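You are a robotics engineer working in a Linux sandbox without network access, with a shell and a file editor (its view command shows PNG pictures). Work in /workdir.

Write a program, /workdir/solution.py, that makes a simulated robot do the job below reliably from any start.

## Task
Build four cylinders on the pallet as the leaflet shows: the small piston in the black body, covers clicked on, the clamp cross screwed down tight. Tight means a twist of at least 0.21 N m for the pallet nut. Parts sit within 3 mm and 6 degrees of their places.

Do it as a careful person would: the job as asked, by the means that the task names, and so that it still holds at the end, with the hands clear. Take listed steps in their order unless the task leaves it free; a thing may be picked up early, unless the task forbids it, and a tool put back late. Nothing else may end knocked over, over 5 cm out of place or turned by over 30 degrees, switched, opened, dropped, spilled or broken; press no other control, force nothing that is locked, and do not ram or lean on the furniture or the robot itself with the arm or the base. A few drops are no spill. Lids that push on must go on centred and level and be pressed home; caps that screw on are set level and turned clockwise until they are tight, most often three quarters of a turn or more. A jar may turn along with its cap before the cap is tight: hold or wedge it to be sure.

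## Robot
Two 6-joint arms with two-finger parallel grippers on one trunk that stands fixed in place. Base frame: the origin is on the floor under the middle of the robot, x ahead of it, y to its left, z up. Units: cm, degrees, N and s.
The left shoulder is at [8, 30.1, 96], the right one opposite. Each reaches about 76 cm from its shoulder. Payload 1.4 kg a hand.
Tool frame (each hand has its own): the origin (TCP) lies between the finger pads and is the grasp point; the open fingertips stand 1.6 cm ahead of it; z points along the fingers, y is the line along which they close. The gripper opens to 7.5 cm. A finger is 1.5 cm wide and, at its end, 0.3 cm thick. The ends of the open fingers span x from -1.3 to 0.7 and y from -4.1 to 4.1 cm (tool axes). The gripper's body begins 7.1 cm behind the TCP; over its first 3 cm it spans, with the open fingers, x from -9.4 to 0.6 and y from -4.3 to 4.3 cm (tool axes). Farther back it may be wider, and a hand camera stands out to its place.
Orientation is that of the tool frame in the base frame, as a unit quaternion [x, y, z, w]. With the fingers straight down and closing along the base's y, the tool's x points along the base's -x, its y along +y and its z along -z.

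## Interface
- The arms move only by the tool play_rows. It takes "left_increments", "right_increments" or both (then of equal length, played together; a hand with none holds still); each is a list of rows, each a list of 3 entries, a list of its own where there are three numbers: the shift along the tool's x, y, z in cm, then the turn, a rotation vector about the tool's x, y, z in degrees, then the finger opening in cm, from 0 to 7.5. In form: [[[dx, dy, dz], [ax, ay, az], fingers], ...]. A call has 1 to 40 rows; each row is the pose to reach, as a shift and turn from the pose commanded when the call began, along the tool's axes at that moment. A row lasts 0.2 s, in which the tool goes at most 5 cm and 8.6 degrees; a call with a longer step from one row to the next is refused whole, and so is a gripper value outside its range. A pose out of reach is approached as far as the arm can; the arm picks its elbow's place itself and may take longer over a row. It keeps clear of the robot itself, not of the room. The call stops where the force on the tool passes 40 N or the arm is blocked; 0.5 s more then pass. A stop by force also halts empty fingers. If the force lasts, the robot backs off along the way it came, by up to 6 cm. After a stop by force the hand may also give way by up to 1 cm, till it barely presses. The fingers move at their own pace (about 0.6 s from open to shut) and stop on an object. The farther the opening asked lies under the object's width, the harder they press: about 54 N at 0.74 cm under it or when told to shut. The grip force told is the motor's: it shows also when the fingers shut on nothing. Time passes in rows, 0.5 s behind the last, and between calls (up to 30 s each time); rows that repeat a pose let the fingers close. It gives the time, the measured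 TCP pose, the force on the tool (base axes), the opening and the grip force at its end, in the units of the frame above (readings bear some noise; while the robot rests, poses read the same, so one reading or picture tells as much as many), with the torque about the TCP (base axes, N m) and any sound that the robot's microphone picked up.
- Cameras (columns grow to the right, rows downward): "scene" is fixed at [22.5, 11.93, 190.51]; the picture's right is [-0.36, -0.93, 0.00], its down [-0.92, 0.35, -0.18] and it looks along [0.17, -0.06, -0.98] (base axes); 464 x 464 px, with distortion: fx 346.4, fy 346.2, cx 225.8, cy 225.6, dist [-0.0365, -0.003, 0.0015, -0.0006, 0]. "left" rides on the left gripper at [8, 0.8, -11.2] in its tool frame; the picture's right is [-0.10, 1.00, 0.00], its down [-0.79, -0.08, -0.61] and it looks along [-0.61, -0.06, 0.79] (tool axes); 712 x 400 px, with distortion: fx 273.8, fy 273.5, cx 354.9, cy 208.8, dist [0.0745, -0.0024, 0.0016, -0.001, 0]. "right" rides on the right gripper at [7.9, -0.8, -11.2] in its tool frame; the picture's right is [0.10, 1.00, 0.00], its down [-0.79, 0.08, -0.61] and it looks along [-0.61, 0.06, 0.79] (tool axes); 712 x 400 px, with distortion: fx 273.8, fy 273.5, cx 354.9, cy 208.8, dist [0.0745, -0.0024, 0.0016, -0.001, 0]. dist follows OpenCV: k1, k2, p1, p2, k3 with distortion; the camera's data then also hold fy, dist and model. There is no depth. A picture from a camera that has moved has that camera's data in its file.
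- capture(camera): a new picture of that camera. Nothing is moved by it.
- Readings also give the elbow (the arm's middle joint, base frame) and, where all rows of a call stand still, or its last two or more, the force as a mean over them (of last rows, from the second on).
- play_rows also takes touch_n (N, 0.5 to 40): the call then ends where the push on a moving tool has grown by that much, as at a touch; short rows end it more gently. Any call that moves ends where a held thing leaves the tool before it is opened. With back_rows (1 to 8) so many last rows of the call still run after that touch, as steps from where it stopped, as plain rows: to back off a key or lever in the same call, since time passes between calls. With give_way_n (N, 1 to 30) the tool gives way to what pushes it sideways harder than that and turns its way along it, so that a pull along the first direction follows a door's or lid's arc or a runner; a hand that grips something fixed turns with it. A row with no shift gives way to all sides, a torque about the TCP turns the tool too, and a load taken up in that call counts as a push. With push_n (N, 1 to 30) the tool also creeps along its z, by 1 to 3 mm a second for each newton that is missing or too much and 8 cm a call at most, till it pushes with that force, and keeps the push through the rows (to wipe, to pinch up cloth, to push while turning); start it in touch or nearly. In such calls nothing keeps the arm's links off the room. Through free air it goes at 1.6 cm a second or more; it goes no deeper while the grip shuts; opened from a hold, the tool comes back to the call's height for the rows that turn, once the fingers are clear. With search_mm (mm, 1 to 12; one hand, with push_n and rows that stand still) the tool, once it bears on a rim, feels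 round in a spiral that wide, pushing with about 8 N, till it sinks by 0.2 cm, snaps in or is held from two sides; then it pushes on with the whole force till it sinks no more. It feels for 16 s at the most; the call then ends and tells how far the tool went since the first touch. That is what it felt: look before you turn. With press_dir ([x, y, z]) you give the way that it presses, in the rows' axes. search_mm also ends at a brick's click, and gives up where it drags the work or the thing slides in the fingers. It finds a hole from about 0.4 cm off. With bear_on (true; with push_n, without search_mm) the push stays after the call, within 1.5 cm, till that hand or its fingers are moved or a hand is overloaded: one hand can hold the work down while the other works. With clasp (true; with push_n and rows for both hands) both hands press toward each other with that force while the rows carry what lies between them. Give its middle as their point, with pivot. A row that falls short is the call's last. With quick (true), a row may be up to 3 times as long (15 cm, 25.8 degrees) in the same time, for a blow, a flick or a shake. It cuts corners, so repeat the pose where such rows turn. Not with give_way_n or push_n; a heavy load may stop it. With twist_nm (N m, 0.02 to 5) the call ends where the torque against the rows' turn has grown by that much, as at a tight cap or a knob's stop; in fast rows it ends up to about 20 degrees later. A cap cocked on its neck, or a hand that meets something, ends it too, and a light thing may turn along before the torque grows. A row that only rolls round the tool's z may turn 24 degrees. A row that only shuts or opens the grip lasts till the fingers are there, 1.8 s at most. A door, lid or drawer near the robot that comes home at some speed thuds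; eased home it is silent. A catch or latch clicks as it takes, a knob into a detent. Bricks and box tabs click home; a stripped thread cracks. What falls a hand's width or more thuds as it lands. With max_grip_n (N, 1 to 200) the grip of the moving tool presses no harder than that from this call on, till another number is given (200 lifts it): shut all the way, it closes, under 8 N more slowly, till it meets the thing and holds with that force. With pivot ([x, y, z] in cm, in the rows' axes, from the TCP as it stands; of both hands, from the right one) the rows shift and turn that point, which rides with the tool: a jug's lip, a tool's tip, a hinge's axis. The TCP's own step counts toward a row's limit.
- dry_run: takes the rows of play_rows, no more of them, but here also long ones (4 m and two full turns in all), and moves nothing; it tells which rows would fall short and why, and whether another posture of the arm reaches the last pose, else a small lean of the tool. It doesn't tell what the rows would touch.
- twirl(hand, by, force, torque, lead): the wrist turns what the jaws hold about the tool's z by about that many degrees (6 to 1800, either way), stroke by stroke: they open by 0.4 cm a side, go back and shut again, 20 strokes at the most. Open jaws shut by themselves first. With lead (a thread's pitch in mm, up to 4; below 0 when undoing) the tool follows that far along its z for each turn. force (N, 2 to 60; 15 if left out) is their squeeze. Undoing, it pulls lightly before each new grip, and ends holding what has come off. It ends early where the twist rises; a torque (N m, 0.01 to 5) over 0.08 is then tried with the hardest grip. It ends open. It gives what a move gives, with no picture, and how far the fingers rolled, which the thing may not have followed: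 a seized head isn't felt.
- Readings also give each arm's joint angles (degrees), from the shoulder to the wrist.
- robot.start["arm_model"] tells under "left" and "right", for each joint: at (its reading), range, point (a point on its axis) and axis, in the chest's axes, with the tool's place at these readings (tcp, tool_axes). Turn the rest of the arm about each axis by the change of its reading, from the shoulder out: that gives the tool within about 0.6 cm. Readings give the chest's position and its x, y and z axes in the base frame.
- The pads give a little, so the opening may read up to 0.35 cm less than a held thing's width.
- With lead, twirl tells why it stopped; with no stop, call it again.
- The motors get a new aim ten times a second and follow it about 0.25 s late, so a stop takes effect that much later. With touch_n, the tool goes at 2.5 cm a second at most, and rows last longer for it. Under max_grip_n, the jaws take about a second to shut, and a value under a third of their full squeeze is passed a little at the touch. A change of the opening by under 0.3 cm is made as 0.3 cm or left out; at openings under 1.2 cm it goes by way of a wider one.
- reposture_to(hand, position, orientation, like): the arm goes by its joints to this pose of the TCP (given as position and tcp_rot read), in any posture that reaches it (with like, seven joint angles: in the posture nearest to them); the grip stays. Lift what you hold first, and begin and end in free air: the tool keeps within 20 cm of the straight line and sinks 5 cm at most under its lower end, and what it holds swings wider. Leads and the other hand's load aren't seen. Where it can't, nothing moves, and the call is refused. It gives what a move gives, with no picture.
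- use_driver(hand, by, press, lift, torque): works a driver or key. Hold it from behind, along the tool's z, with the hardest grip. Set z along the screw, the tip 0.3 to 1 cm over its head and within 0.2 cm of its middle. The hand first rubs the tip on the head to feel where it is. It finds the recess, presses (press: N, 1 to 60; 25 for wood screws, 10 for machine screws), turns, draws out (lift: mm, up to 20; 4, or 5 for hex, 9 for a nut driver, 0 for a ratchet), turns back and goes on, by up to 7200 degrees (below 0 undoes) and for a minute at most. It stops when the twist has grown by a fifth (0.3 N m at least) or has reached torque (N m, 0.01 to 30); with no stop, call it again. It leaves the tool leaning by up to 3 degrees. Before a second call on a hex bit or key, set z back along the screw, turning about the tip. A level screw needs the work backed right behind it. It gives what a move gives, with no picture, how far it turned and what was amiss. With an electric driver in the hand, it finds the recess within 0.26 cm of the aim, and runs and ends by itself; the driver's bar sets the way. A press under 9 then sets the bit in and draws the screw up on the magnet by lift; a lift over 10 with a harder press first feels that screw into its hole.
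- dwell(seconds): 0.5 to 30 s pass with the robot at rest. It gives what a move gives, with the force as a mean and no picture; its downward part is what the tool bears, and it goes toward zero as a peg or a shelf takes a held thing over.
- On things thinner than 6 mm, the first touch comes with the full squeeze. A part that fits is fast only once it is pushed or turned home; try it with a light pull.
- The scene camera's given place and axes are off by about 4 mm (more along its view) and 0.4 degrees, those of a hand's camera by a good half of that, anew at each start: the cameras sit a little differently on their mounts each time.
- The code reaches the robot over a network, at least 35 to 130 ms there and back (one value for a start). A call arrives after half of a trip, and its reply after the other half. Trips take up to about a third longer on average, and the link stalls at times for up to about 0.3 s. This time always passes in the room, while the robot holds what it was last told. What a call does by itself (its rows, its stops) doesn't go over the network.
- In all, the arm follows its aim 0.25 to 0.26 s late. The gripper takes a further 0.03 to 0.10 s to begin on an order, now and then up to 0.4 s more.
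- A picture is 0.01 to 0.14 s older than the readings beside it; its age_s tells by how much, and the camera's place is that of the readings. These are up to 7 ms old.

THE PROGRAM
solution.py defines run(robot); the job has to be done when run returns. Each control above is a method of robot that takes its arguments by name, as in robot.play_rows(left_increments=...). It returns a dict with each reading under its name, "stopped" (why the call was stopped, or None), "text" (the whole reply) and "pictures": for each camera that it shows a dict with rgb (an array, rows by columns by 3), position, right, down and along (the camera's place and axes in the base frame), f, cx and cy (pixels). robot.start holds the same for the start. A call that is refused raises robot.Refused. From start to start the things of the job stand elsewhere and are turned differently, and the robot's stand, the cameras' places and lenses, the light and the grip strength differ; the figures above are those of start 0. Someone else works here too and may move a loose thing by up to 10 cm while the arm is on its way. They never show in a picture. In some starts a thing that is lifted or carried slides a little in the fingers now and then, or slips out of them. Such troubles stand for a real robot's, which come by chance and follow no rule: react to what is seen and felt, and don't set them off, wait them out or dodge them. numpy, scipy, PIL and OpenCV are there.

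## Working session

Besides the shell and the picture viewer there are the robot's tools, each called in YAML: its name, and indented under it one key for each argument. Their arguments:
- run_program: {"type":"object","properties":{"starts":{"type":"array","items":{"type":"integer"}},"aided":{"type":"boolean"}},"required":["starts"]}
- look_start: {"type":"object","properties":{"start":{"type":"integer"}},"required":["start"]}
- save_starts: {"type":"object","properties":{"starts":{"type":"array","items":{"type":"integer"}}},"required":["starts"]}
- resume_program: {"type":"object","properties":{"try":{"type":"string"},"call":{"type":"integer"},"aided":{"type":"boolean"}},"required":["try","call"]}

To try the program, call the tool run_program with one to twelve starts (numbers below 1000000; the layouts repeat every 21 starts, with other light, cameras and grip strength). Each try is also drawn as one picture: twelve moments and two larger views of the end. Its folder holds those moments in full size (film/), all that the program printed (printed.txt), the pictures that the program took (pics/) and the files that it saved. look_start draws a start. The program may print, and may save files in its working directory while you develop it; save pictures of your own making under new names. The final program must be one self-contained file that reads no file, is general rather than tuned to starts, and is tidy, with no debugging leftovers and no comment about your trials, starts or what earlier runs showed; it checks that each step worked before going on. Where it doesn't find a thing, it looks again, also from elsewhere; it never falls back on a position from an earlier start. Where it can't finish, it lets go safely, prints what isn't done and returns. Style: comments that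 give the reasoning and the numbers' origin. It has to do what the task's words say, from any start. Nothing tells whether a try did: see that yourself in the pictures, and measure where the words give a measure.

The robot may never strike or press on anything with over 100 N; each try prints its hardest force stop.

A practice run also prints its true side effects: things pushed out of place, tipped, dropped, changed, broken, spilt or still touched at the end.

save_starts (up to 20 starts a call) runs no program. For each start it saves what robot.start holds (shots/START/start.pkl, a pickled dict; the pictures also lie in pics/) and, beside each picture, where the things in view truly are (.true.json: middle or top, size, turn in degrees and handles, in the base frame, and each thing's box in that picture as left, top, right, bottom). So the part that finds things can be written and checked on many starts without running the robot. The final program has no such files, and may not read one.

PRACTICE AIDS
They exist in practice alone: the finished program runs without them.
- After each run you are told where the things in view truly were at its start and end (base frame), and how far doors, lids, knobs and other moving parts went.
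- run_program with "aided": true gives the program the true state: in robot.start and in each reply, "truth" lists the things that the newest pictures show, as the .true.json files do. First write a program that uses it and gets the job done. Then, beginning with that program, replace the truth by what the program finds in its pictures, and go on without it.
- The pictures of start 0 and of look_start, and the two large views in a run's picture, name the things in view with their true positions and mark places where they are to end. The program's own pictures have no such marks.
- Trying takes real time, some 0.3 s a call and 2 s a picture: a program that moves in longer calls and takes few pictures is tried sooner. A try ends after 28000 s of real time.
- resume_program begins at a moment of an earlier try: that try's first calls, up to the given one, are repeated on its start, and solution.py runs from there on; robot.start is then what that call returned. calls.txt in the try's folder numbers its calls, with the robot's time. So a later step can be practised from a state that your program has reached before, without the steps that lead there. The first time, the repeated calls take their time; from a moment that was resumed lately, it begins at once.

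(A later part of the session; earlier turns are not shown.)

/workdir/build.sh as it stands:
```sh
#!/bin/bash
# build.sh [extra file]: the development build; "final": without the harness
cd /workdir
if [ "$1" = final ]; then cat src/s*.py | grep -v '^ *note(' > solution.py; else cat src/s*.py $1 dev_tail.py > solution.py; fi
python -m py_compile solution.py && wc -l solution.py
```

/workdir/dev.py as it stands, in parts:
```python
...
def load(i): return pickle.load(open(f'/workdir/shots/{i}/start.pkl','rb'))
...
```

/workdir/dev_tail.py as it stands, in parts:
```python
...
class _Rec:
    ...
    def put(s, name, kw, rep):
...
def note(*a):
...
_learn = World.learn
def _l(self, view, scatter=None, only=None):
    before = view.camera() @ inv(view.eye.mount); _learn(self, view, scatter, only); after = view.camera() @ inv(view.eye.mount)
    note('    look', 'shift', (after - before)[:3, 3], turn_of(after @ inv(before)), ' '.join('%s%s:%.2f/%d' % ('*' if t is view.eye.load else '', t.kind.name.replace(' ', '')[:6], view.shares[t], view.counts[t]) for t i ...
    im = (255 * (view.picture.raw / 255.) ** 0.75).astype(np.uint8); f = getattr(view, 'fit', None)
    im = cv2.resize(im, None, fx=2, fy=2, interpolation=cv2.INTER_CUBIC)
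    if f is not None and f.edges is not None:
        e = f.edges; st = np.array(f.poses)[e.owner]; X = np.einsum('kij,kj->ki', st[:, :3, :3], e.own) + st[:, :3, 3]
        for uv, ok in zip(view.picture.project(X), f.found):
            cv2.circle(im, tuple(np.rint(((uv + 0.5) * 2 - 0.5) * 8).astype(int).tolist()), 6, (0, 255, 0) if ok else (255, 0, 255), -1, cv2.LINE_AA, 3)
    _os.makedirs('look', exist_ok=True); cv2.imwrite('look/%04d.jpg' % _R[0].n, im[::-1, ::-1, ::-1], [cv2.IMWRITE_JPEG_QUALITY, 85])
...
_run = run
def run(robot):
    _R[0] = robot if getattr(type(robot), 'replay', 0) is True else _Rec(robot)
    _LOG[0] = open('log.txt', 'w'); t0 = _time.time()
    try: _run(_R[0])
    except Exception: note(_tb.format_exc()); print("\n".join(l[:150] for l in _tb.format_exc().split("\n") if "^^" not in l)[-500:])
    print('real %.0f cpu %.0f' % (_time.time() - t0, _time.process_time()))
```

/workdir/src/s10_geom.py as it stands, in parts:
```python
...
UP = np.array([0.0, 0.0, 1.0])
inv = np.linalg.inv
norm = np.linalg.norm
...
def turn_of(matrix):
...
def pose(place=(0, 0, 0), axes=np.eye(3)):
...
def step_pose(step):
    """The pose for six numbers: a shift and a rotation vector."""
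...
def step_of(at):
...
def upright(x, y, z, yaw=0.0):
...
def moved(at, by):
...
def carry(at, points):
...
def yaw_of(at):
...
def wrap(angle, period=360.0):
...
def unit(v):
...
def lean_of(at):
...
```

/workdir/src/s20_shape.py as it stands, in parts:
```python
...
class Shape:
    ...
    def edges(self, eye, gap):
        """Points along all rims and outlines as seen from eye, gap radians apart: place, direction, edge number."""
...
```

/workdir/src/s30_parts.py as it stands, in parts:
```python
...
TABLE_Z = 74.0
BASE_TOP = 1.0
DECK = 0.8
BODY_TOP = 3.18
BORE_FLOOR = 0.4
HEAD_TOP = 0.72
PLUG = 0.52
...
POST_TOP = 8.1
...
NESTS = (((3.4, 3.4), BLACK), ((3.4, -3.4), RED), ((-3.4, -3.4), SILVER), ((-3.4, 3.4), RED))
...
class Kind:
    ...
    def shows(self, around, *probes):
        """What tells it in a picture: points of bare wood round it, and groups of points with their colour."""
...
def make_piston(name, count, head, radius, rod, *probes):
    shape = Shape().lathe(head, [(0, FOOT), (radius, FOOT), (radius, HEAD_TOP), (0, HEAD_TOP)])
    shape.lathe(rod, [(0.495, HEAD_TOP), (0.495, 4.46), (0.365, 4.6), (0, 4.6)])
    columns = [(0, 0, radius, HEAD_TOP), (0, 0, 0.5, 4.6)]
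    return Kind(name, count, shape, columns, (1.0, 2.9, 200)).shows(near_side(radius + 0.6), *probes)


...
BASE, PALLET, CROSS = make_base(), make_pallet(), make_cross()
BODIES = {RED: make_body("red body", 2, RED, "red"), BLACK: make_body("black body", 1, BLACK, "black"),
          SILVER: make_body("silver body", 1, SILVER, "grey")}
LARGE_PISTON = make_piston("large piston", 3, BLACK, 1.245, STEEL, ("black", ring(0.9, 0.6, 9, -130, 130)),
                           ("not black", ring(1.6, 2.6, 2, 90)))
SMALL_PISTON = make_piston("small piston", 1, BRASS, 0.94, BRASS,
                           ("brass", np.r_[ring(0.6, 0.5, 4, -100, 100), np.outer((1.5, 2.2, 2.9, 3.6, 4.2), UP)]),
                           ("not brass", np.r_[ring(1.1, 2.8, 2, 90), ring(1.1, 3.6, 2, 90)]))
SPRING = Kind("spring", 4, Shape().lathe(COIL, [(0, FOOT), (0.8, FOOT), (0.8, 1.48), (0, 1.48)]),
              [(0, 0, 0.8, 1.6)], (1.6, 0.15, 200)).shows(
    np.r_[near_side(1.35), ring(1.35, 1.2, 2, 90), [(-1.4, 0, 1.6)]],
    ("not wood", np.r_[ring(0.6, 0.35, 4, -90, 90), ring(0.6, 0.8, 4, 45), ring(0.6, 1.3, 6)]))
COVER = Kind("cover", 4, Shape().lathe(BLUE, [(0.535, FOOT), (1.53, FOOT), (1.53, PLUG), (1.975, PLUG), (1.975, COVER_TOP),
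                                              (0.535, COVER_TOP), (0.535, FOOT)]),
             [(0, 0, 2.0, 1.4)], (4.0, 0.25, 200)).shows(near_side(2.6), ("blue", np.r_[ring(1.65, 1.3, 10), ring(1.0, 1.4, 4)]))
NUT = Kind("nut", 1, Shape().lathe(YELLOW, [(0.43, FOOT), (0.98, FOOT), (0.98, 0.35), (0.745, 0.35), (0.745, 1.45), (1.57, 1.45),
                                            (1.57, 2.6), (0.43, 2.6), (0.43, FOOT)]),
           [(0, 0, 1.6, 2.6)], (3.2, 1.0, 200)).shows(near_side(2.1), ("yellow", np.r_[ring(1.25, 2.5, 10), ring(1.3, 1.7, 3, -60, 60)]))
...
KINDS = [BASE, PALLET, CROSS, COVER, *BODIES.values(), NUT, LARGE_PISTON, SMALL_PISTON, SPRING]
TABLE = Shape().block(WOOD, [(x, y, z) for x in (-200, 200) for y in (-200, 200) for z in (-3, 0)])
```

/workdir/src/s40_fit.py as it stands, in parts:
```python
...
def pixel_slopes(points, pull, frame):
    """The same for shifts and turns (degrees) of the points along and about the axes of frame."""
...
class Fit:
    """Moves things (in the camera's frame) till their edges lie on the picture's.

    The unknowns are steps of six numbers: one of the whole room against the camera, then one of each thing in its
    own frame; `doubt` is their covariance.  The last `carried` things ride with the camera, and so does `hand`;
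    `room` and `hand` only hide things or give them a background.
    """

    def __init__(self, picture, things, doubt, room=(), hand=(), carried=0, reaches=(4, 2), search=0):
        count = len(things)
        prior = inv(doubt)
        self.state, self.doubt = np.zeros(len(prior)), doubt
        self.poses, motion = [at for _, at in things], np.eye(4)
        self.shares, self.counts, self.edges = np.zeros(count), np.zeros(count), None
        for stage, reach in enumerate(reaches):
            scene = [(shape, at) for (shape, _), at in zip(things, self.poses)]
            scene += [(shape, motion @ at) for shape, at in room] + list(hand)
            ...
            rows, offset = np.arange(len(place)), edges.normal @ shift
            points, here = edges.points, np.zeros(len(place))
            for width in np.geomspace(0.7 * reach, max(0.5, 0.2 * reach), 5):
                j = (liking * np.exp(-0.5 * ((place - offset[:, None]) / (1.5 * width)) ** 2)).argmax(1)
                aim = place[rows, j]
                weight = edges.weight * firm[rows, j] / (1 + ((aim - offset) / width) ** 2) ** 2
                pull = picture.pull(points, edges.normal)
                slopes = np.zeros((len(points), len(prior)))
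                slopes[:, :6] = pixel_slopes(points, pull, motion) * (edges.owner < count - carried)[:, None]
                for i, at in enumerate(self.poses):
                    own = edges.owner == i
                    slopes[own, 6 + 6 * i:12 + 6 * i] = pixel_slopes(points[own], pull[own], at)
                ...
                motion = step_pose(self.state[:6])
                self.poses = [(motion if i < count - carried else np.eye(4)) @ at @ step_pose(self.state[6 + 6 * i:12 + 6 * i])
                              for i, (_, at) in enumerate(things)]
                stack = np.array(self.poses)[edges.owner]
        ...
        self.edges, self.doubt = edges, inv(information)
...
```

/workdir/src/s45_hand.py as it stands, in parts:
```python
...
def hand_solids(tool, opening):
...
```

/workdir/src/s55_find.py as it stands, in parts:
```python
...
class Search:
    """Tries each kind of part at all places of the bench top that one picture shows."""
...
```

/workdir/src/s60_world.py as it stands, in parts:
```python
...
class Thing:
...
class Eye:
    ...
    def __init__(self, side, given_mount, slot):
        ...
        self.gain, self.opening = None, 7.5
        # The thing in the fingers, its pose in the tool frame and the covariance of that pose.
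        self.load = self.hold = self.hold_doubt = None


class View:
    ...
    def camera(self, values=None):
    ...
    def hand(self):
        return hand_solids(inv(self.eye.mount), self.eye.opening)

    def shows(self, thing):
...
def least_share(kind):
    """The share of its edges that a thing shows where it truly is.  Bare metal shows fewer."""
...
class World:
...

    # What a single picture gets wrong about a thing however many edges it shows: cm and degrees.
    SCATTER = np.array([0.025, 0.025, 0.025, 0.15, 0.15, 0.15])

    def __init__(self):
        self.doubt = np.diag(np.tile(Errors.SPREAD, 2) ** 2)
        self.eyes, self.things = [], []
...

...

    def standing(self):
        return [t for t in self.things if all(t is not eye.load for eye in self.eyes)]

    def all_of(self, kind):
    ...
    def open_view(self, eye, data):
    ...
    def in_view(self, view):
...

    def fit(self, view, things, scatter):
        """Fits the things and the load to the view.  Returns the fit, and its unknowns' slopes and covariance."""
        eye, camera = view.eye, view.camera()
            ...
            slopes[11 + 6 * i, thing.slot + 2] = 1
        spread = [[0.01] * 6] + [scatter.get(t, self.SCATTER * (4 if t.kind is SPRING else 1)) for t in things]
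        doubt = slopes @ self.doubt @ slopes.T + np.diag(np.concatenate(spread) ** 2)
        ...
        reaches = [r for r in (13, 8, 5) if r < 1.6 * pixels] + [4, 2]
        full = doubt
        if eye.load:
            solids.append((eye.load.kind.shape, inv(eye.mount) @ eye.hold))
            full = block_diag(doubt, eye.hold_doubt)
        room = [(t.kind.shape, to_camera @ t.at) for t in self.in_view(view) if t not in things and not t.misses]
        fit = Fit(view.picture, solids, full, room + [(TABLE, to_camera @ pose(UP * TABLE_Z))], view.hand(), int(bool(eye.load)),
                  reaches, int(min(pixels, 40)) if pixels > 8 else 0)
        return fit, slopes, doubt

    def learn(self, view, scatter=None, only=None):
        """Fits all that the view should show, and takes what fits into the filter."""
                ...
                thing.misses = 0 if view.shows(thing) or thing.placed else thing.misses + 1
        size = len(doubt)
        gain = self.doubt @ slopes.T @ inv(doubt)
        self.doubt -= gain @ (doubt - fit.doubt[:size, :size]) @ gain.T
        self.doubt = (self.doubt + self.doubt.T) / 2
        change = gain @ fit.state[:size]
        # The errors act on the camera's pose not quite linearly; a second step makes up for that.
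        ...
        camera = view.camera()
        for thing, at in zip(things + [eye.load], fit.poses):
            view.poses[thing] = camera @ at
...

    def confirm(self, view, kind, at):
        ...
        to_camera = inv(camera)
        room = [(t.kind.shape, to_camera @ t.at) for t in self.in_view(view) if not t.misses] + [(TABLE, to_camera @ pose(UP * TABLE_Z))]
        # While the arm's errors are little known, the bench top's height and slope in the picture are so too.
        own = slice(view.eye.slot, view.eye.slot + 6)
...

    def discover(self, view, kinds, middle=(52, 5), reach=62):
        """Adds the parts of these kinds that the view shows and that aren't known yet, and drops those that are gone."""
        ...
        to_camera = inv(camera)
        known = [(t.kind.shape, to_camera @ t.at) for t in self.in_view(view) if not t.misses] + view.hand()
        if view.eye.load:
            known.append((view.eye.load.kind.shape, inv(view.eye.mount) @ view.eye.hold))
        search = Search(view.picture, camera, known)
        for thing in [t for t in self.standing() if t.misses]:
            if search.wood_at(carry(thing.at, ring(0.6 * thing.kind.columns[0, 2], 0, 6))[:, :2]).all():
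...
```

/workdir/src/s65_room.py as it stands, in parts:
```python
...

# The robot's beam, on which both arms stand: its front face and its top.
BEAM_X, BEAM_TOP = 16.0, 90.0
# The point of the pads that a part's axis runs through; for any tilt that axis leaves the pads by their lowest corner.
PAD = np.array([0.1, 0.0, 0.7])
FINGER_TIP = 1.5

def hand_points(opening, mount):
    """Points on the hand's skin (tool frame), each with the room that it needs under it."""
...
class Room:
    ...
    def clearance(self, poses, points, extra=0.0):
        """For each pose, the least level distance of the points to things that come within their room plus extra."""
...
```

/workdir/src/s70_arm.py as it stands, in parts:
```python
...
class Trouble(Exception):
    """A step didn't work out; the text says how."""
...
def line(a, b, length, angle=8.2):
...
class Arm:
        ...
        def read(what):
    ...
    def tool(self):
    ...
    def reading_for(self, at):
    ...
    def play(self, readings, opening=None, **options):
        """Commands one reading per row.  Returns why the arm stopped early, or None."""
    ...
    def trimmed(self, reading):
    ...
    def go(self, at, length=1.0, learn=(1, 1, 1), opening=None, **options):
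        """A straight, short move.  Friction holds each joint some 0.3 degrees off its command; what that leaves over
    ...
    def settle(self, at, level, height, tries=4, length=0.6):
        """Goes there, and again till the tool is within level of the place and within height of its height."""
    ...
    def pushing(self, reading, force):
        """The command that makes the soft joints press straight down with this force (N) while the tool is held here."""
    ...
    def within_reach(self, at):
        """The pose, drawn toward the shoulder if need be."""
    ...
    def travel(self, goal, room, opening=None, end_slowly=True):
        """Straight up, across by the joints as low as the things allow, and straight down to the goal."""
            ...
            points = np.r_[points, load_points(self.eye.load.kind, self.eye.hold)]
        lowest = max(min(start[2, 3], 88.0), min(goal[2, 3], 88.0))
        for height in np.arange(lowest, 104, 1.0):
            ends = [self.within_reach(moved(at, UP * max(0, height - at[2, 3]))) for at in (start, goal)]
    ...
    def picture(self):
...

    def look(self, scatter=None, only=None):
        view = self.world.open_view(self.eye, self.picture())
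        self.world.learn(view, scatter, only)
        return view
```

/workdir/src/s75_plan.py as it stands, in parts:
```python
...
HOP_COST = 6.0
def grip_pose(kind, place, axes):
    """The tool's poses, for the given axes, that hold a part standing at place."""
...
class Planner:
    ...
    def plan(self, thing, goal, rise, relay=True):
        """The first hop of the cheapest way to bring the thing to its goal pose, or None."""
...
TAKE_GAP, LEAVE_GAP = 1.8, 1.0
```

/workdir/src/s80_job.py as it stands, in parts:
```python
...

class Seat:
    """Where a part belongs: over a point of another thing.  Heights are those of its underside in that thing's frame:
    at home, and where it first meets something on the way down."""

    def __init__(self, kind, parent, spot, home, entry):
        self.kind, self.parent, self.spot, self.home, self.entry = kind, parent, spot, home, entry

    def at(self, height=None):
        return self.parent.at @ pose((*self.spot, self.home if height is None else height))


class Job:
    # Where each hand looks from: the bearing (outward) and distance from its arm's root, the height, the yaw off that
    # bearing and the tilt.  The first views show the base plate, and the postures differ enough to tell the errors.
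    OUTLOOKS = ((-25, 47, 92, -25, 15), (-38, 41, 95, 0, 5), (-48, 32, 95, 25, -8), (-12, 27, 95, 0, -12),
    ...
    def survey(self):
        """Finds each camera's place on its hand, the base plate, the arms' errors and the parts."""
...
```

View /workdir/tmp/a.png

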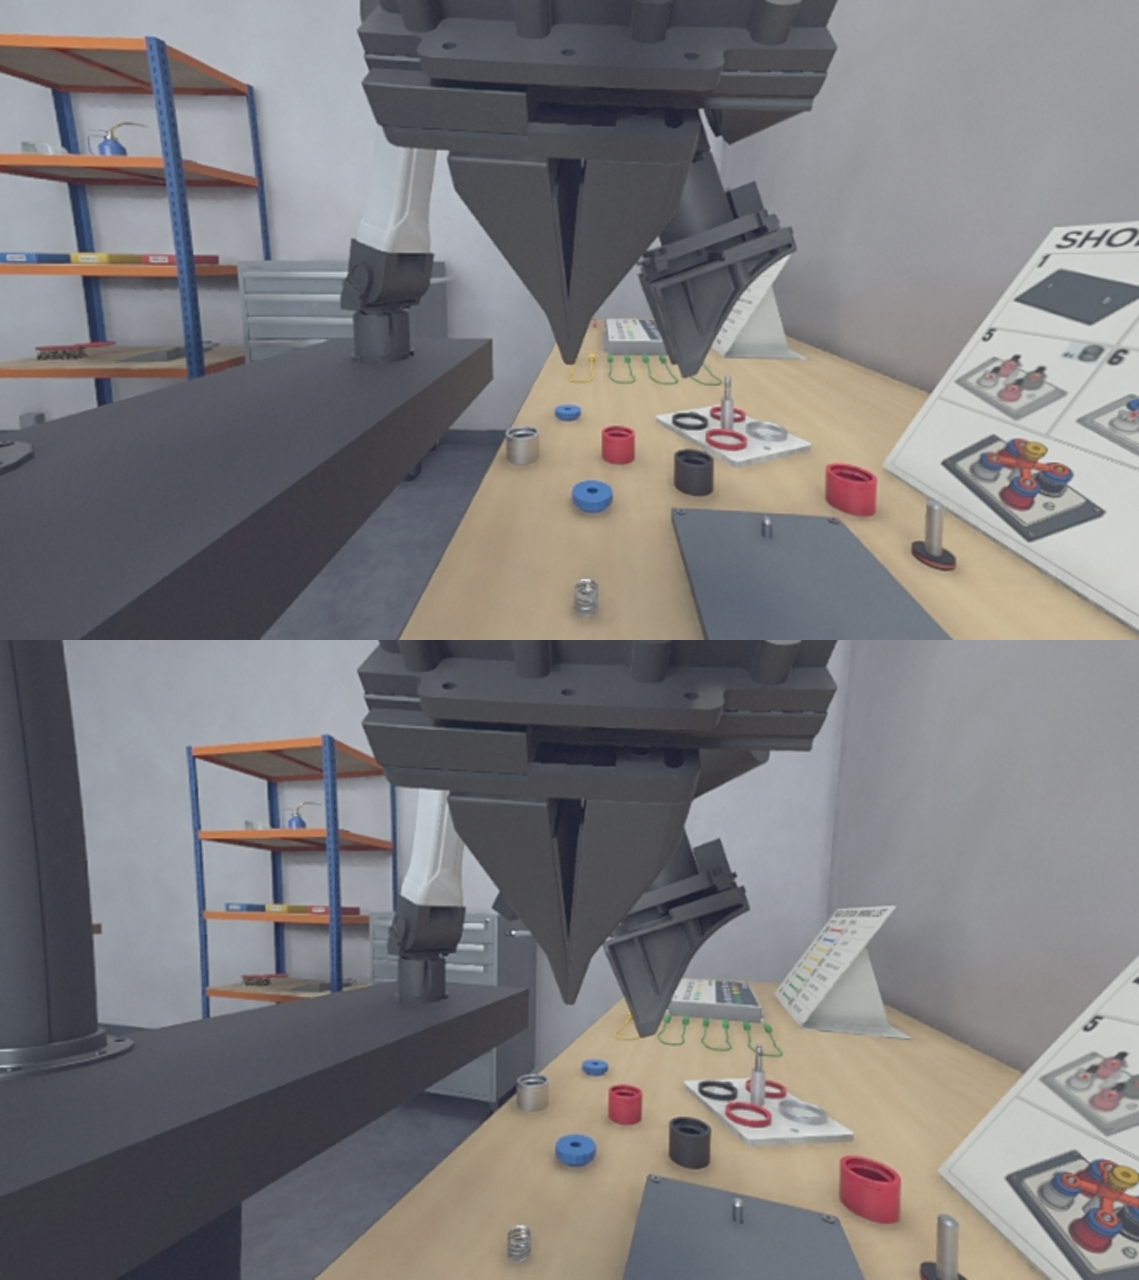

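```bash
cd /workdir; cp -r src old/src_ctx2; python - <<'E'
import re
def sub(f,a,b,n=1):
    s=open(f).read(); assert a in s,(f,a); open(f,'w').write(s.replace(a,b,n))
f='src/s65_room.py'
sub(f,'BEAM_X, BEAM_TOP = 16.0, 90.0','BEAM_X, BEAM_TOP = 17.4, 86.0')
sub(f,"# The robot's beam, on which both arms stand: its front face and its top.","# The robot's beam, on which both arms stand: its front face and its top, with the room that dry_run asks for.")
sub(f,'FINGER_TIP = 1.5','FINGER_TIP = 1.4')
f='src/s30_parts.py'
sub(f,'(1.0, 2.9, 200)','(1.0, 3.15, 200)')
sub(f,'(1.6, 0.15, 200)','(1.6, 0.35, 200)')
sub(f,'(4.0, 0.25, 200)','(4.0, 0.62, 200)')
f='src/s40_fit.py'
sub(f,'''own frame; `doubt` is their covariance.  The last `carried` things ride with the camera, and so does `hand`;
    `room` and `hand` only hide things or give them a background.''','''own frame; `doubt` is their covariance.  `room` moves with the things and `hand` with the camera; these two only
    hide things or give them a background.''')
sub(f,'hand=(), carried=0, reaches','hand=(), reaches')
sub(f,'pixel_slopes(points, pull, motion) * (edges.owner < count - carried)[:, None]','pixel_slopes(points, pull, motion)')
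sub(f,'''self.poses = [(motion if i < count - carried else np.eye(4)) @ at @ step_pose(self.state[6 + 6 * i:12 + 6 * i])
                              for i, (_, at) in enumerate(things)]''','''self.poses = [motion @ at @ step_pose(self.state[6 + 6 * i:12 + 6 * i]) for i, (_, at) in enumerate(things)]''')
f='src/s60_world.py'
sub(f,'''        # The thing in the fingers, its pose in the tool frame and the covariance of that pose.
        self.load = self.hold = self.hold_doubt = None
''','''        # The thing in the fingers, its pose in the tool frame, and that pose when it was taken or had last slid.
        self.load = self.hold = self.taken = None

    def hold_doubt(self, spread):
        """A covariance for steps of the load in its own frame, from their spread at the pads, in the tool's axes.
        Every part is gripped by a round wall, so it turns about its own axis as easily as about the fingers' y."""
        pads = inv(self.taken) @ pose(PAD)
        slopes = np.array([step_of(pads @ step_pose(0.01 * e) @ inv(pads)) * 100 for e in np.eye(6)]).T
        return slopes * np.square(spread) @ slopes.T + np.diag([0, 0, 0, 0, 0, spread[4] ** 2])
''')
sub(f,'''        return hand_solids(inv(self.eye.mount), self.eye.opening)
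''','''        eye = self.eye
        return hand_solids(inv(eye.mount), eye.opening) + ([(eye.load.kind.shape, inv(eye.mount) @ eye.hold)] if eye.load else [])
''')
sub(f,'''        """Fits the things and the load to the view.  Returns the fit, and its unknowns' slopes and covariance."""''','''        """Fits the things to the view.  Returns the fit, and its unknowns' slopes and covariance."""''')
sub(f,'''        full = doubt
        if eye.load:
            solids.append((eye.load.kind.shape, inv(eye.mount) @ eye.hold))
            full = block_diag(doubt, eye.hold_doubt)
        room = [(t.kind.shape, to_camera @ t.at) for t in self.in_view(view) if t not in things and not t.misses]
        fit = Fit(view.picture, solids, full, room + [(TABLE, to_camera @ pose(UP * TABLE_Z))], view.hand(), int(bool(eye.load)),
                  reaches, int(min(pixels, 40)) if pixels > 8 else 0)
        return fit, slopes, doubt
''','''        fit = Fit(view.picture, solids, doubt, self.background(view, things), view.hand(), reaches, int(min(pixels, 40)) if pixels > 8 else 0)
        return fit, slopes, doubt

    def fit_load(self, view):
        """Finds where the part sits in the fingers.  Its place on the bench told its distance from the camera better
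        than its size does, so that is kept unless the picture shows that it has slid."""
        eye = view.eye
        loose, firm = eye.hold_doubt(self.LOOSE), eye.hold_doubt(self.FIRM)
        fits = []
        for reaches, search in (((4, 2), 0), ((8, 5, 3, 2), 20)):
            fits.append(Fit(view.picture, [(eye.load.kind.shape, inv(eye.mount) @ eye.taken)], block_diag(1e-6 * np.eye(6), loose),
                            self.background(view), hand_solids(inv(eye.mount), eye.opening), reaches, search))
            if fits[0].shares[0] > least_share(eye.load.kind) + 0.25:
                break
        fit = fits[-1] if fits[-1].shares[0] > fits[0].shares[0] + 0.1 else fits[0]
        view.shares[eye.load], view.counts[eye.load], view.load_fit = fit.shares[0], fit.counts[0], fit
        if not view.shows(eye.load):
            return
        own = inv(fit.doubt[6:, 6:])
        noise = inv(own - 0.999 * inv(loose))
        seen = noise @ own @ fit.state[6:]
        noise += np.diag(self.scatter(eye.load) ** 2)
        surprise = seen @ np.linalg.solve(firm + noise, seen)
        slid = surprise > 16
        doubt = loose if slid else firm
        eye.hold = eye.taken @ step_pose(doubt @ np.linalg.solve(doubt + noise, seen))
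        note("    hold", "share %.2f/%d" % (fit.shares[0], fit.counts[0]), "surprise %.1f" % surprise, "loose", fit.state[6:], "used", step_of(inv(eye.taken) @ eye.hold))
        if slid:
            eye.taken = eye.hold
''')
sub(f,'''scatter.get(t, self.SCATTER * (4 if t.kind is SPRING else 1))''','''scatter.get(t, self.scatter(t))''')
sub(f,'''    SCATTER = np.array([0.025, 0.025, 0.025, 0.15, 0.15, 0.15])
''','''    SCATTER = np.array([0.025, 0.025, 0.025, 0.15, 0.15, 0.15])
    # How well a part's pose at the pads is known when it has been taken, and when it may have slid between them.
    FIRM, LOOSE = (0.06, 0.03, 0.06, 0.4, 0.8, 0.4), (0.3, 0.04, 0.3, 0.6, 5.0, 0.6)
''')
sub(f,'''    def standing(self):''','''    def stir(self, thing, spread):
        """The thing has been touched, and may have moved by that much."""
        self.doubt[[thing.slot, thing.slot + 1], [thing.slot, thing.slot + 1]] += spread ** 2

    def scatter(self, thing):
        return self.SCATTER * (4 if thing.kind is SPRING else 1)

    def standing(self):''')
sub(f,'''    def fit(self, view, things, scatter):''','''    def background(self, view, without=()):
        to_camera = inv(view.camera())
        return ([(t.kind.shape, to_camera @ t.at) for t in self.in_view(view) if t not in without and not t.misses]
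                + [(TABLE, to_camera @ pose(UP * TABLE_Z))])

    def fit(self, view, things, scatter):''')
s=open(f).read()
a=s.index('    def learn('); b=s.index('        size = len(doubt)')
s=s[:a]+'''    def learn(self, view, scatter=None):
        """Fits all that the view should show, and takes what fits into the filter."""
        eye = view.eye
        if eye.load:
            self.fit_load(view)
        # A spring inside its body shows too little of itself.
        things = tried = [t for t in self.in_view(view) if not (t.placed and t.kind is SPRING)]
        for _ in range(3):
            if not things:
                break
            fit, slopes, doubt = self.fit(view, things, scatter or {})
            for thing, share, count in zip(things, fit.shares, fit.counts):
                view.shares[thing], view.counts[thing] = share, count
            # A thing that doesn't fit has been moved, or is hidden by something unknown; it mustn't pull the rest.
            wrong = [t for t in things if view.counts[t] >= 4 and not view.shows(t)]
            if not wrong:
                self.update(view, things, fit, slopes, doubt)
                break
            things = [t for t in things if t not in wrong]
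        for thing in tried:
            if view.counts[thing] >= 4:
                thing.sightings += view.shows(thing)
                thing.misses = 0 if view.shows(thing) or thing.placed else thing.misses + 1

    def update(self, view, things, fit, slopes, doubt):
        eye = view.eye
'''+s[b:]
s=s.replace('''        size = len(doubt)
''','').replace('fit.doubt[:size, :size]','fit.doubt').replace('fit.state[:size]','fit.state').replace('zip(things + [eye.load], fit.poses)','zip(things, fit.poses)')
s=s.replace('''        room = [(t.kind.shape, to_camera @ t.at) for t in self.in_view(view) if not t.misses] + [(TABLE, to_camera @ pose(UP * TABLE_Z))]
''','''        room = self.background(view)
''')
s=s.replace('''        known = [(t.kind.shape, to_camera @ t.at) for t in self.in_view(view) if not t.misses] + view.hand()
        if view.eye.load:
            known.append((view.eye.load.kind.shape, inv(view.eye.mount) @ view.eye.hold))
        search = Search(view.picture, camera, known)
''','''        search = Search(view.picture, camera, self.background(view)[:-1] + view.hand())
''')
open(f,'w').write(s)
f='src/s70_arm.py'
sub(f,'''    def look(self, scatter=None, only=None):
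        view = self.world.open_view(self.eye, self.picture())
        self.world.learn(view, scatter, only)''','''    def look(self, scatter=None):
        view = self.world.open_view(self.eye, self.picture())
        self.world.learn(view, scatter)''')
sub(f,'''        lowest = max(min(start[2, 3], 88.0), min(goal[2, 3], 88.0))
''','''        # A part may have been moved unseen, so nothing passes lower than the tallest of them (4.6 cm) and 1 cm more.
        lowest = max(max(min(at[2, 3], 88.0), at[2, 3] + TABLE_Z + 5.6 - carry(at, points[:, :3])[:, 2].min()) for at in (start, goal))
''')
f='dev_tail.py'
sub(f,'def _l(self, view, scatter=None, only=None):','def _l(self, view, scatter=None):')
sub(f,'_learn(self, view, scatter, only)','_learn(self, view, scatter)')
sub(f,'''; f = getattr(view, 'fit', None)''','')
sub(f,'''    if f is not None and f.edges is not None:
''','''    for f in (getattr(view, 'fit', None), getattr(view, 'load_fit', None)):
      if f is not None and f.edges is not None:
''')
E
python - <<'E'
f='/workdir/src/s80_job.py'
s=open(f).read()
a=s.index('class Seat:'); b=s.index('class Job:')
s=s[:a]+'''class Seat:
    """Where a part belongs: over a point of another thing.  Heights are those of its underside in that thing's frame:
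    at home, where it first meets something on the way down, and where the fingers let it go."""

    def __init__(self, kind, parent, spot, home, entry, release=None):
        self.kind, self.parent, self.spot = kind, parent, spot
        self.home, self.entry, self.release = home, entry, home if release is None else release
        self.thing = None

    def at(self, height):
        return self.parent.at @ pose((*self.spot, height))


'''+s[b:]
a=s.index('def run(robot):')
s=s[:a].rstrip('\n')+'''

    def look(self, arm, scatter=None):
        """A picture from where the hand is.  What isn't where it was, or is still missing, is looked for in it."""
        view = arm.look(scatter)
        kinds = [kind for kind in KINDS if sum(not t.misses for t in self.world.all_of(kind)) < kind.count]
        if kinds:
            new = self.world.discover(view, kinds)
            note("looked for", [k.name for k in kinds], "new", [(t.kind.name, t.at[:2, 3]) for t in new])
        return view

    def choose(self, seat):
        """The free part of the right kind that is easiest to bring, and its first hop."""
        goal, rise = seat.at(seat.release), seat.entry - seat.release + HOVER
        free = [t for t in self.world.all_of(seat.kind) if not t.placed]
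        for relay in (False, True):
            plans = [(thing, self.planner.plan(thing, goal, rise, relay)) for thing in free]
            plans = [(thing, hop) for thing, hop in plans if hop and (relay or hop.cost < HOP_COST + 2)]
            if plans:
                return min(plans, key=lambda plan: plan[1].cost + 3 * plan[0].misses)
        raise Trouble(f"no {seat.kind.name} is within reach")

    def take(self, thing, hop):
        """Takes the part up.  Returns False where it or its neighbours weren't where they had been seen."""
        arm, kind, eye = hop.arm, thing.kind, hop.arm.eye
        planned = thing.at

        def grip():
            return grip_pose(kind, thing.at[:3, 3], hop.take)

        def as_planned():
            view = self.look(arm)
            gap = self.planner.room(axis=thing.at[:3, 3]).clearance(grip(), hand_points(arm.width, eye.mount))
            note("gap", gap, "miss", (arm.tool() - grip())[:3, 3])
            return view.shows(thing) and thing in self.world.things and gap > 0.1 and norm((thing.at - planned)[:2, 3]) < 1.5

        self.world.stir(thing, 0.1)
        self.travel(arm, arm.within_reach(moved(grip(), UP * max(4.5, kind.height - kind.finger_height + 1.5))), kind.width + TAKE_GAP)
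        if not as_planned():
            return False
        if arm.go(moved(grip(), UP * 0.5), 1.2):
            raise Trouble(f"the hand met something over the {kind.name}")
        arm.settle(grip(), 0.08, 0.08)
        if not as_planned():
            return False
        arm.settle(grip(), 0.1, 0.1)
        arm.grip(0)
        if not -0.5 < arm.width - kind.width < 0.2:
            arm.grip(kind.width + TAKE_GAP)
            thing.misses += 1
            return False
        # The fingers centre the part between them.
        hold = inv(arm.tool()) @ thing.at
        axis_at_pads = carry(hold, UP * (kind.finger_height + 0.7))
        note("taken", kind.name, "width", arm.width, "off", axis_at_pads)
        eye.load, eye.hold = thing, moved(hold, (0, -axis_at_pads[1], 0))
        eye.taken = eye.hold
        arm.go(moved(arm.tool(), UP * 1.2), 0.6, learn=(0, 0, 0))
        self.look(arm)
        return True

    def insert(self, hop, seat):
        """Lowers the part in the fingers onto its seat."""
        arm, eye, kind = hop.arm, hop.arm.eye, seat.kind

        def aim(height, offset=(0, 0, 0)):
            at, yaw = seat.at(height), yaw_of(hop.goal)
            yaw += wrap(yaw_of(at) - yaw, kind.period) if kind.period else 0
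            return upright(*at[:3, 3] + offset, yaw) @ inv(eye.hold)

        def height():
            return (arm.tool() @ eye.hold)[2, 3] - seat.parent.at[2, 3]

        self.travel(arm, arm.within_reach(aim(seat.entry + HOVER)))
        self.look(arm)
        # One picture tells a place least well along its line of sight, so further tries go along that line first.
        ahead = unit((aim(0) @ eye.mount)[:3, 2] * [1, 1, 0])
        for along, across in ((0, 0), (0, 0), (1, 0), (-1, 0), (0, 1), (0, -1), (2, 0), (-2, 0)):
            offset = 0.18 * (along * ahead + across * np.cross(UP, ahead))
            for _ in range(3):
                arm.settle(aim(seat.entry + 0.45, offset), 0.05, 0.15)
                self.look(arm)
                miss = (arm.tool() - aim(seat.entry + 0.45, offset))[:3, 3]
                note("miss", miss, turn_of(inv(arm.tool()) @ aim(0)))
                if norm(miss[:2]) < 0.08:
                    break
            arm.go(aim(seat.entry + 0.12, offset), 0.4)
            note("at entry", (arm.tool() - aim(seat.entry, offset))[:3, 3])
            first = max(seat.release, seat.entry - 0.7)
            arm.go(aim(first, offset), 0.3, learn=(0, 0, 0))
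            note("entered", (arm.tool() - aim(first, offset))[:3, 3])
            if height() < first + 0.35 and self.press_home(arm, seat, lambda h: aim(h, offset), height):
                return
            arm.go(aim(seat.entry + 0.9, offset), 0.6, learn=(0, 0, 0))
            self.look(arm)
        raise Trouble(f"the {kind.name} doesn't go in")

    def press_home(self, arm, seat, aim, height):
        arm.go(aim(seat.release), 0.5, learn=(0, 0, 0))
        note("lowered", (arm.tool() - aim(seat.release))[:3, 3])
        if seat.release > seat.home:
            return height() < seat.release + 0.4
        rest = arm.aim
        for force in (12, 20, 28, 34) if seat.kind is COVER else (4,):
            arm.play(line(arm.aim, arm.trimmed(arm.pushing(arm.reading_for(aim(seat.release)), force)), 0.5, 2.0))
            note("pressed", force, (arm.tool() - aim(seat.release))[:3, 3])
            if "click" in arm.text:
                break
        arm.play(line(arm.aim, rest, 1.5))
        self.look(arm)
        note("home", (arm.tool() - aim(seat.release))[:3, 3])
        return height() < seat.home + 0.25

    def let_go(self, arm, seat, for_good):
        """Opens the fingers, rises and looks whether the part stands on its seat."""
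        eye, thing = arm.eye, arm.eye.load
        left_at = arm.tool() @ eye.hold
        arm.grip(thing.kind.width + LEAVE_GAP)
        eye.load, thing.placed = None, for_good
        self.world.put(thing, pose((seat.at(seat.home) if for_good else moved(left_at, UP * (TABLE_Z - left_at[2, 3])))[:3, 3], left_at[:3, :3]), 0.1)
        if for_good:
            self.world.stir(seat.parent, 0.03)
        arm.go(arm.within_reach(moved(arm.tool(), UP * 3.5)), 0.9, learn=(0, 0, 0))
        view = self.look(arm, {thing: np.array([0.05, 0.05, 0.3, 1.5, 1.5, 0.3])})
        if thing in view.poses:
            note("stands", thing.kind.name, step_of(inv(seat.at(seat.home)) @ view.poses[thing]))

    def bring(self, seat):
        for _ in range(8):
            thing, hop = self.choose(seat)
            note("HOP", thing.kind.name, thing.at[:2, 3], hop.arm.name, "cost %.1f" % hop.cost, "tilt %.0f" % (180 - lean_of(hop.take)), "yaws", yaw_of(hop.take) % 360 - 180, yaw_of(hop.leave) % 360 - 180, hop.goal[:3, 3], hop.last)
            if not self.take(thing, hop):
                continue
            place = seat if hop.last else Seat(seat.kind, Thing(None, hop.goal, None), (0, 0), 0, 0)
            self.insert(hop, place)
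            if seat.kind is NUT and hop.last:
                return
            self.let_go(hop.arm, place, hop.last)
            if hop.last:
                seat.thing = thing
                return
        raise Trouble(f"the {seat.kind.name} couldn't be taken")

    def fill(self, seats):
        """The far seats come first, so that the hand needn't reach over what it has just placed."""
        for seat in sorted(seats, key=lambda seat: -seat.at(0)[0, 3]):
            self.bring(seat)
        return [seat.thing for seat in seats]

    def build(self):
        middle, rod_top = (0, 0), BORE_FLOOR + LARGE_PISTON.height
        [pallet] = self.fill([Seat(PALLET, self.world.all_of(BASE)[0], middle, BASE_TOP, 2.51)])
        bodies = self.fill([Seat(BODIES[stuff], pallet, spot, DECK, 1.56) for spot, stuff in NESTS])
        self.fill([Seat(SMALL_PISTON if body.kind is BODIES[BLACK] else LARGE_PISTON, body, middle, BORE_FLOOR, 2.8) for body in bodies])
        self.fill([Seat(SPRING, body, middle, BORE_FLOOR + HEAD_TOP, rod_top, BODY_TOP) for body in bodies])
        self.fill([Seat(COVER, body, middle, BODY_TOP - PLUG, rod_top) for body in bodies])
        self.fill([Seat(CROSS, pallet, middle, 4.9, POST_TOP)])
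        self.fill([Seat(NUT, pallet, middle, 7.1, POST_TOP)])


HOVER = 1.6


def run(robot):
    job = Job(robot)
    job.survey()
    job.build()
'''
open(f,'w').write(s)
E
./build.sh
```

```text
1678 solution.py
```

run_program:
  starts: [17]
  aided: true

```text
start 17: the program ran to its end; ended at 716 s after 689 calls; force stops 0; side effects: cy knob is still touched; picture: runs/010_start17/film.png
truly, at the start (base frame, cm): cylinder pallet middle [50.0, 37.1, 78.0], turned 118.0 degrees; cylinder body middle [35.0, 28.9, 75.6], turned -136.0 degrees; large piston middle [58.8, 13.6, 76.3], turned 51.0 degrees; return spring middle [25.9, -15.4, 74.8], turned 29.0 degrees; cylinder body middle [42.6, 22.7, 75.6], turned 174.0 degrees; small piston middle [32.4, -9.7, 76.3], turned -5.0 degrees; return spring middle [31.9, 6.0, 74.8], turned 67.0 degrees; cylinder body middle [23.6, 28.1, 75.6], turned 166.0 degrees; large piston middle [27.0, -9.5, 76.3], turned 68.0 degrees; return spring middle [43.6, -8.9, 74.8], turned 89.0 degrees; cylinder body middle [56.8, 20.9, 75.6], turned 48.0 degrees; large piston middle [36.0, -14.5, 76.3], turned -57.0 degrees; return spring middle [49.3, -8.5, 74.8], turned -151.0 degrees; clamp cross middle [42.6, -27.7, 75.1], turned 94.0 degrees; cylinder cover middle [32.1, 18.7, 74.7], turned 114.0 degrees; cylinder cover middle [28.0, 41.7, 74.7], turned -160.0 degrees
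truly, at the end (base frame, cm): cylinder pallet middle [46.5, 7.0, 79.0], turned -90.0 degrees; cylinder body middle [49.8, 10.4, 77.4], turned -125.0 degrees; large piston middle [43.0, 3.6, 78.5], turned 44.0 degrees; cylinder body middle [49.8, 3.5, 77.4], turned 147.0 degrees; small piston middle [49.8, 3.6, 78.5], turned 21.0 degrees; cylinder body middle [43.0, 10.4, 77.4], turned -164.0 degrees; large piston middle [49.8, 10.3, 78.5], turned 101.0 degrees; cylinder body middle [43.0, 3.6, 77.4], turned 56.0 degrees; large piston middle [43.0, 10.4, 78.5], turned -29.0 degrees; return spring middle [42.9, 3.6, 77.7], turned -143.0 degrees; clamp cross middle [46.5, 7.0, 81.1], turned 90.0 degrees; cylinder cover middle [49.8, 10.4, 79.2], turned 137.0 degrees; cylinder cover middle [49.8, 3.5, 79.2], turned 123.0 degrees; cylinder cover middle [43.0, 10.4, 79.2], turned -94.0 degrees; cylinder cover middle [43.0, 3.6, 79.2], turned 93.0 degrees; pallet nut middle [46.4, 6.9, 84.2], turned 76.0 degrees
t call last):
  File "solution.py", line 1676, in run
    try: _run(_R[0])
  File "solution.py", line 1626, in run
    job.build()
  File "solution.py", line 1617, in build
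    self.fill([Seat(NUT, pallet, middle, 7.1, POST_TOP)])
  File "solution.py", line 1606, in fill
    self.bring(seat)
  File "solution.py", line 1594, in bring
    self.insert(hop, place)
  File "solution.py", line 1555, in insert
    raise Trouble(f"the {kind.name} doesn't go in")
<run_path>.Trouble: the nut doesn't go in

real 1040 cpu 74
```

```bash
cd /workdir; grep -v "rows \[\|look shift\|looked for" runs/010_start17/log.txt | sed -n '22,400p' | grep -v " hold \|gap " | cut -c1-170 | awk '{printf "%s | ", $0; if ($0 ~ /stands/) print ""}' | sed 's/\[[0-9]* [0-9]*\] //g; s/  */ /g' | cut -c1-700
```

```text
miss [-0.01 0.01 -0.02] [-0.22 -0.19 0.05] | at entry [-0.06 -0.05 0.19] | entered [ 0.13 -0.12 0.41] | miss [-0.07 -0.01 -0.12] [-0.3 0.24 0.12] | at entry [-0.06 -0.14 0.2 ] | entered [ 0.14 -0.03 0.66] | miss [ 0.03 0.07 -0.12] [-0.17 0.18 -0.05] | at entry [ 0.07 -0.01 0.24] | entered [0. 0.05 0.66] | miss [-0.06 0.01 0.08] [-0.03 0.22 0.08] | at entry [ 0.08 -0.12 0.49] | entered [ 0.13 -0. -0.07] | lowered [0.11 0.03 0.16] | pressed 4 [0.09 0. 0.03] | home [ 0.1 -0.12 0.07] | stands pallet [-0.04 -0.03 -0.01 -0. 0. -0.08] | 
HOP red body [36.31 29.4 ] left cost 0.4 tilt 15 yaws 0.0 10.0 [50.49 10.36 75.8 ] True | taken red body width 3.85 off [0.12 0.01 0.81] | miss [0.14 0.03 0.11] [-0. -0.12 0.15] | miss [-0.04 0. -0.06] [ 0.23 -0.32 0.01] | at entry [ 0.11 -0.07 0.41] | entered [ 0.08 -0.03 0.53] | miss [ 0.51 -0.09 -0.21] [-1.29 -0.07 -3.3 ] | miss [-0.04 0.13 0.01] [ 0.37 -0.25 -0.01] | miss [-0.01 0.06 -0.14] [-0.03 0.15 -0.04] | at entry [0.04 0.05 0.33] | entered [ 0.19 -0.21 0.83] | miss [ 0.01 -0.07 -0.02] [-0.06 0.11 0.06] | at entry [-0.03 -0.03 0.14] | entered [-0.15 0.08 0.03] | lowered [-0.22 -0.04 -0. ] | pressed 4 [-0.19 0.06 -0.02] | home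 [-0.23 -0. 0.19] | stands red body [ -0.01 -0. 0.08 0.59
HOP black body [43.64 22.97] left cost 0.0 tilt 20 yaws -10.0 -35.0 [50.26 3.55 75.8 ] True | taken black body width 3.89 off [ 0.09 -0.04 0.96] | miss [-0. -0.03 -0.01] [-0.03 0.1 -0.05] | at entry [-0.03 0.05 0.03] | entered [ 0.06 -0.05 0.37] | miss [0.03 0.02 0.07] [-0.05 -0.89 0.05] | at entry [ 0.04 -0.01 -0.19] | entered [0.02 0.02 0.05] | lowered [0.02 0.01 0.12] | pressed 4 [-0.01 0.05 -0.06] | home [ 0.01 -0.01 0. ] | stands black body [ 0.03 -0.05 -0.01 -0.24 -0.32 -81.12] | 
HOP silver body [24.78 29.08] left cost 1.0 tilt 15 yaws -64.99999999999997 -35.0 [43.72 10.6 75.8 ] True | taken silver body width 3.85 off [ 0.09 -0. 0.76] | miss [-0. 0.02 -0.09] [ 0.17 -0.31 -0.01] | at entry [-0.01 -0.05 0.28] | entered [ 0.08 0.02 -0.08] | lowered [0.08 0.01 0.01] | pressed 4 [ 0.01 0.02 -0.08] | home [ 0.05 -0.01 -0.01] | stands silver body [-0.03 -0.08 -0.32 0.25 -1.14 79.45] | 
HOP red body [57.78 20.63] left cost 0.5 tilt 30 yaws -10.0 0.0 [43.46 3.8 75.8 ] True | taken red body width 3.87 off [ 0.12 -0.01 0.79] | miss [-0.07 0.05 -0.12] [-0.03 0.34 -0.12] | miss [-0.06 -0.02 -0.02] [-0.05 0.04 -0.24] | at entry [0.1 0.04 0.23] | entered [-0.02 -0. -0.07] | lowered [-0.02 -0. -0. ] | pressed 4 [-0.09 0.02 -0.12] | home [-0.03 -0.03 -0.04] | stands red body [ 0.06 -0.02 0.01 1.03 0.23 -57.32] | 
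HOP large piston [26.95 -8.76] left cost 0.0 tilt 20 yaws -59.999999999999986 -25.0 [50.57 10.39 76.2 ] True | taken large piston width 0.84 off [-0.05 -0. 0.65] | miss [0.06 0.04 0.05] [ 0.31 -0.02 -0.1 ] | at entry [0.04 0.07 0.08] | entered [ 0.03 -0.01 -0.02] | lowered [-0.09 -0.08 0.01] | pressed 4 [-0.12 -0.03 -0.04] | home [-0.05 -0.03 0.01] | stands large piston [ 0.1 0. 0.01 -0.25 0.19 -132.21] | 
HOP small piston [32.31 -9.11] left cost 0.0 tilt 20 yaws -54.999999999999986 -30.0 [50.22 3.56 76.2 ] True | taken small piston width 0.86 off [0.25 0.01 0.76] | miss [ 0.01 0.07 -0.13] [ 0.16 -0.6 0.11] | at entry [-0.01 0.05 -0.04] | entered [-0.04 0.09 -0.14] | lowered [ 0.04 -0.02 0.35] | pressed 4 [-0.09 0.13 -0.01] | home [-0.03 0.1 0.03] | stands small piston [ 0.02 0. 0. -0.06 0.09 -92.56] | 
HOP large piston [ 35.78 -14.07] left cost 0.0 tilt 25 yaws -54.999999999999986 -25.0 [43.7 10.6 76.2] True | taken large piston width 0.86 off [0.06 0.06 0.82] | miss [-0.01 -0.04 -0.06] [-0.06 -0.05 -0.15] | at entry [ 0.04 -0.05 0.18] | entered [0.09 0.01 0.29] | lowered [ 0.06 0.03 -0. ] | pressed 4 [-0.01 0.1 -0.11] | home [ 0.07 0.02 -0.01] | stands large piston [ 0.01 -0.02 0.03 0.06 0.19 121.03] | 
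HOP large piston [59.54 13.27] left cost 0.1 tilt 25 yaws -20.0 -35.0 [43.45 3.79 76.2 ] True | HOP large piston [57.64 7.88] left cost 0.2 tilt 30 yaws -25.0 -35.0 [43.45 3.79 76.2 ] True | taken large piston width 0.86 off [0.28 0.04 0.91] | miss [-0.01 0.03 -0.01] [ 0.08 0.07 -0.11] | at entry [ 0.04 -0.03 0.23] | entered [0.03 0.04 0.05] | lowered [ 0. 0.01 -0.02] | pressed 4 [-0.03 0.04 -0.11] | home [ 0.04 -0. -0.01] | stands large piston [ 0.02 -0.01 0.05 -0.14 0.12 -89.57] | 
HOP spring [ 25.62 -14.61] left cost 0.0 tilt 20 yaws -64.99999999999997 -25.0 [50.52 10.34 78.98] True | taken spring width 1.52 off [ 0.12 -0.01 0.86] | miss [ 0. 0.05 -0.08] [ 0.32 -0.08 0.15] | at entry [ 0. -0.02 0.25] | entered [ 0.01 -0.07 -0.02] | lowered [ 0.04 -0.02 0.15] | HOP spring [32.4 6.66] left cost 0.0 tilt 20 yaws -40.0 -30.0 [50.21 3.57 78.98] True | taken spring width 1.45 off [ 0.12 -0.09 0.8 ] | miss [ 0.02 -0.03 0.03] [ 0.12 -0.04 0.08] | at entry [0.11 0.02 0.39] | entered [0.03 0.09 0.03] | lowered [-0.03 0.02 0.01] | HOP spring [43.54 -8.73] left cost 0.0 tilt 25 yaws -45.0 -25.0 [43.68 10.62 78.98] True | taken spring width 1.5 off [ 0.32 -0.02 0.9 ] | miss [-0. 0
HOP cover [29.75 42.51] left cost 0.1 tilt 20 yaws 45.0 -30.00000000000003 [50.21 3.55 78.46] True | taken cover width 3.85 off [0.12 0.05 0.89] | miss [-0.12 0.01 -0.21] [-0.13 0.12 -0.29] | miss [ 0.05 -0.03 0.04] [-0.06 0.12 -0.31] | at entry [0.02 0. 0.29] | entered [ 0.05 -0.04 0.18] | lowered [-0.04 -0.01 0.31] | pressed 12 [-0.12 0.07 -0.12] | pressed 20 [-0.23 0.14 -0.32] | pressed 28 [-0.55 0.34 -0.62] | pressed 34 [ 0.11 0.03 -0.1 ] | home [ 0.05 -0.03 -0.13] | stands cover [-0.04 -0.01 0. 0.31 -0.4 1.25] | 
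HOP cover [ 58.12 -11.28] right cost 0.7 tilt 30 yaws 20.0 0.0 [43.68 10.6 78.46] True | taken cover width 3.85 off [ 0.26 -0.06 0.88] | miss [-0.04 0.05 -0.06] [ 0.18 -0.2 0.15] | at entry [-0.01 0.05 0.22] | entered [-0.02 0.01 -0.09] | lowered [0.07 0.02 0.17] | pressed 12 [-0.29 0.06 -0.2 ] | pressed 20 [-0.57 0.02 -0.54] | pressed 28 [-0.96 -0.2 -1.41] | pressed 34 [-0.21 0.17 0.01] | home [-0.12 0.03 0.09] | stands cover [ 0.04 0.01 0.06 -0.21 0.69 110.45] | 
HOP cover [ 31.56 -26.42] right cost 0.0 tilt 20 yaws 20.0 40.0 [43.48 3.78 78.46] True | taken cover width 3.85 off [ 0.19 -0.06 0.82] | miss [-0.02 -0.05 -0.6 ] [ 0.45 -0.73 -0.04] | at entry [ 0.09 0.09 -0.19] | entered [-0.01 -0.03 -0.18] | lowered [-0.03 0.06 0.09] | pressed 12 [-0.3 -0.08 -0.19] | pressed 20 [-0.61 -0.05 -0.45] | pressed 28 [-0.91 -0.15 -0.81] | pressed 34 [-1.18 -0.2 -1.35] | home [-0.07 0.12 -0.01] | stands cover [ -0. -0.04 0. -0.13 0.11 -85.07] | 
HOP clamp cross [ 41.84 -27.42] right cost 0.2 tilt 25 yaws 25.0 21.116055275600615 [47. 7.1 79.9] True | taken clamp cross width 2.46 off [0.26 0.09 0.84] | miss [ 0.07 -0.07 -0.99] [ 0.44 -0.61 -0.05] | miss [-0.07 -0.06 -0.96] [ 0.35 -0.63 -0. ] | miss [ 0.02 0.04 -0.71] [ 0.35 -0.22 -0.3 ] | at entry [-0.05 -0.08 -0.66] | entered [ 0.01 -0.04 -0.52] | lowered [0.01 0.05 0.02] | pressed 4 [-0.11 0.01 -0.07] | home [-0.04 0.06 0.04] | stands clamp cross [ -0.01 0.03 0.04 0.04 -0.04 179.95] | 
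HOP nut [ 44.83 -14.24] right cost 0.0 tilt 25 yaws 20.0 40.0 [47. 7.09 82.1 ] True | taken nut width 3.08 off [ 0.11 -0.01 0.82] | miss [-0.01 -0.01 -0.64] [-0.08 -0.07 -0.15] | at entry [ 0.03 -0.04 -0.25] | entered [-0.01 0.02 0.43] | miss [-0.01 0. -0.45] [-0.03 -0.36 0.01] | at entry [ 0.02 -0.02 -0.19] | entered [-0.02 0.04 0.4 ] | miss [-0.01 -0.04 0.01] [-0.01 -0. 0.06] | at entry [ 0.12 0.1 -0.03] | entered [0.14 0.19 0.67] | miss [ 0.07 0.1 -0.61] [-0.09 0.22 0.16] | miss [ 0.09 0.08 -0.59] [-0.01 0.23 0.08] | miss [-0.61 -0.49 -0.25] [ 0.14 -2.06 -0.01] | at entry [0.24 0.24 0.07] | entered [0.1 0.09 0.45] | miss [ 0.03 -0.13 -0.6 ] [-0.01 0.47 0.15] | miss [ 0.07 -0.15 -0.66] [0.
```

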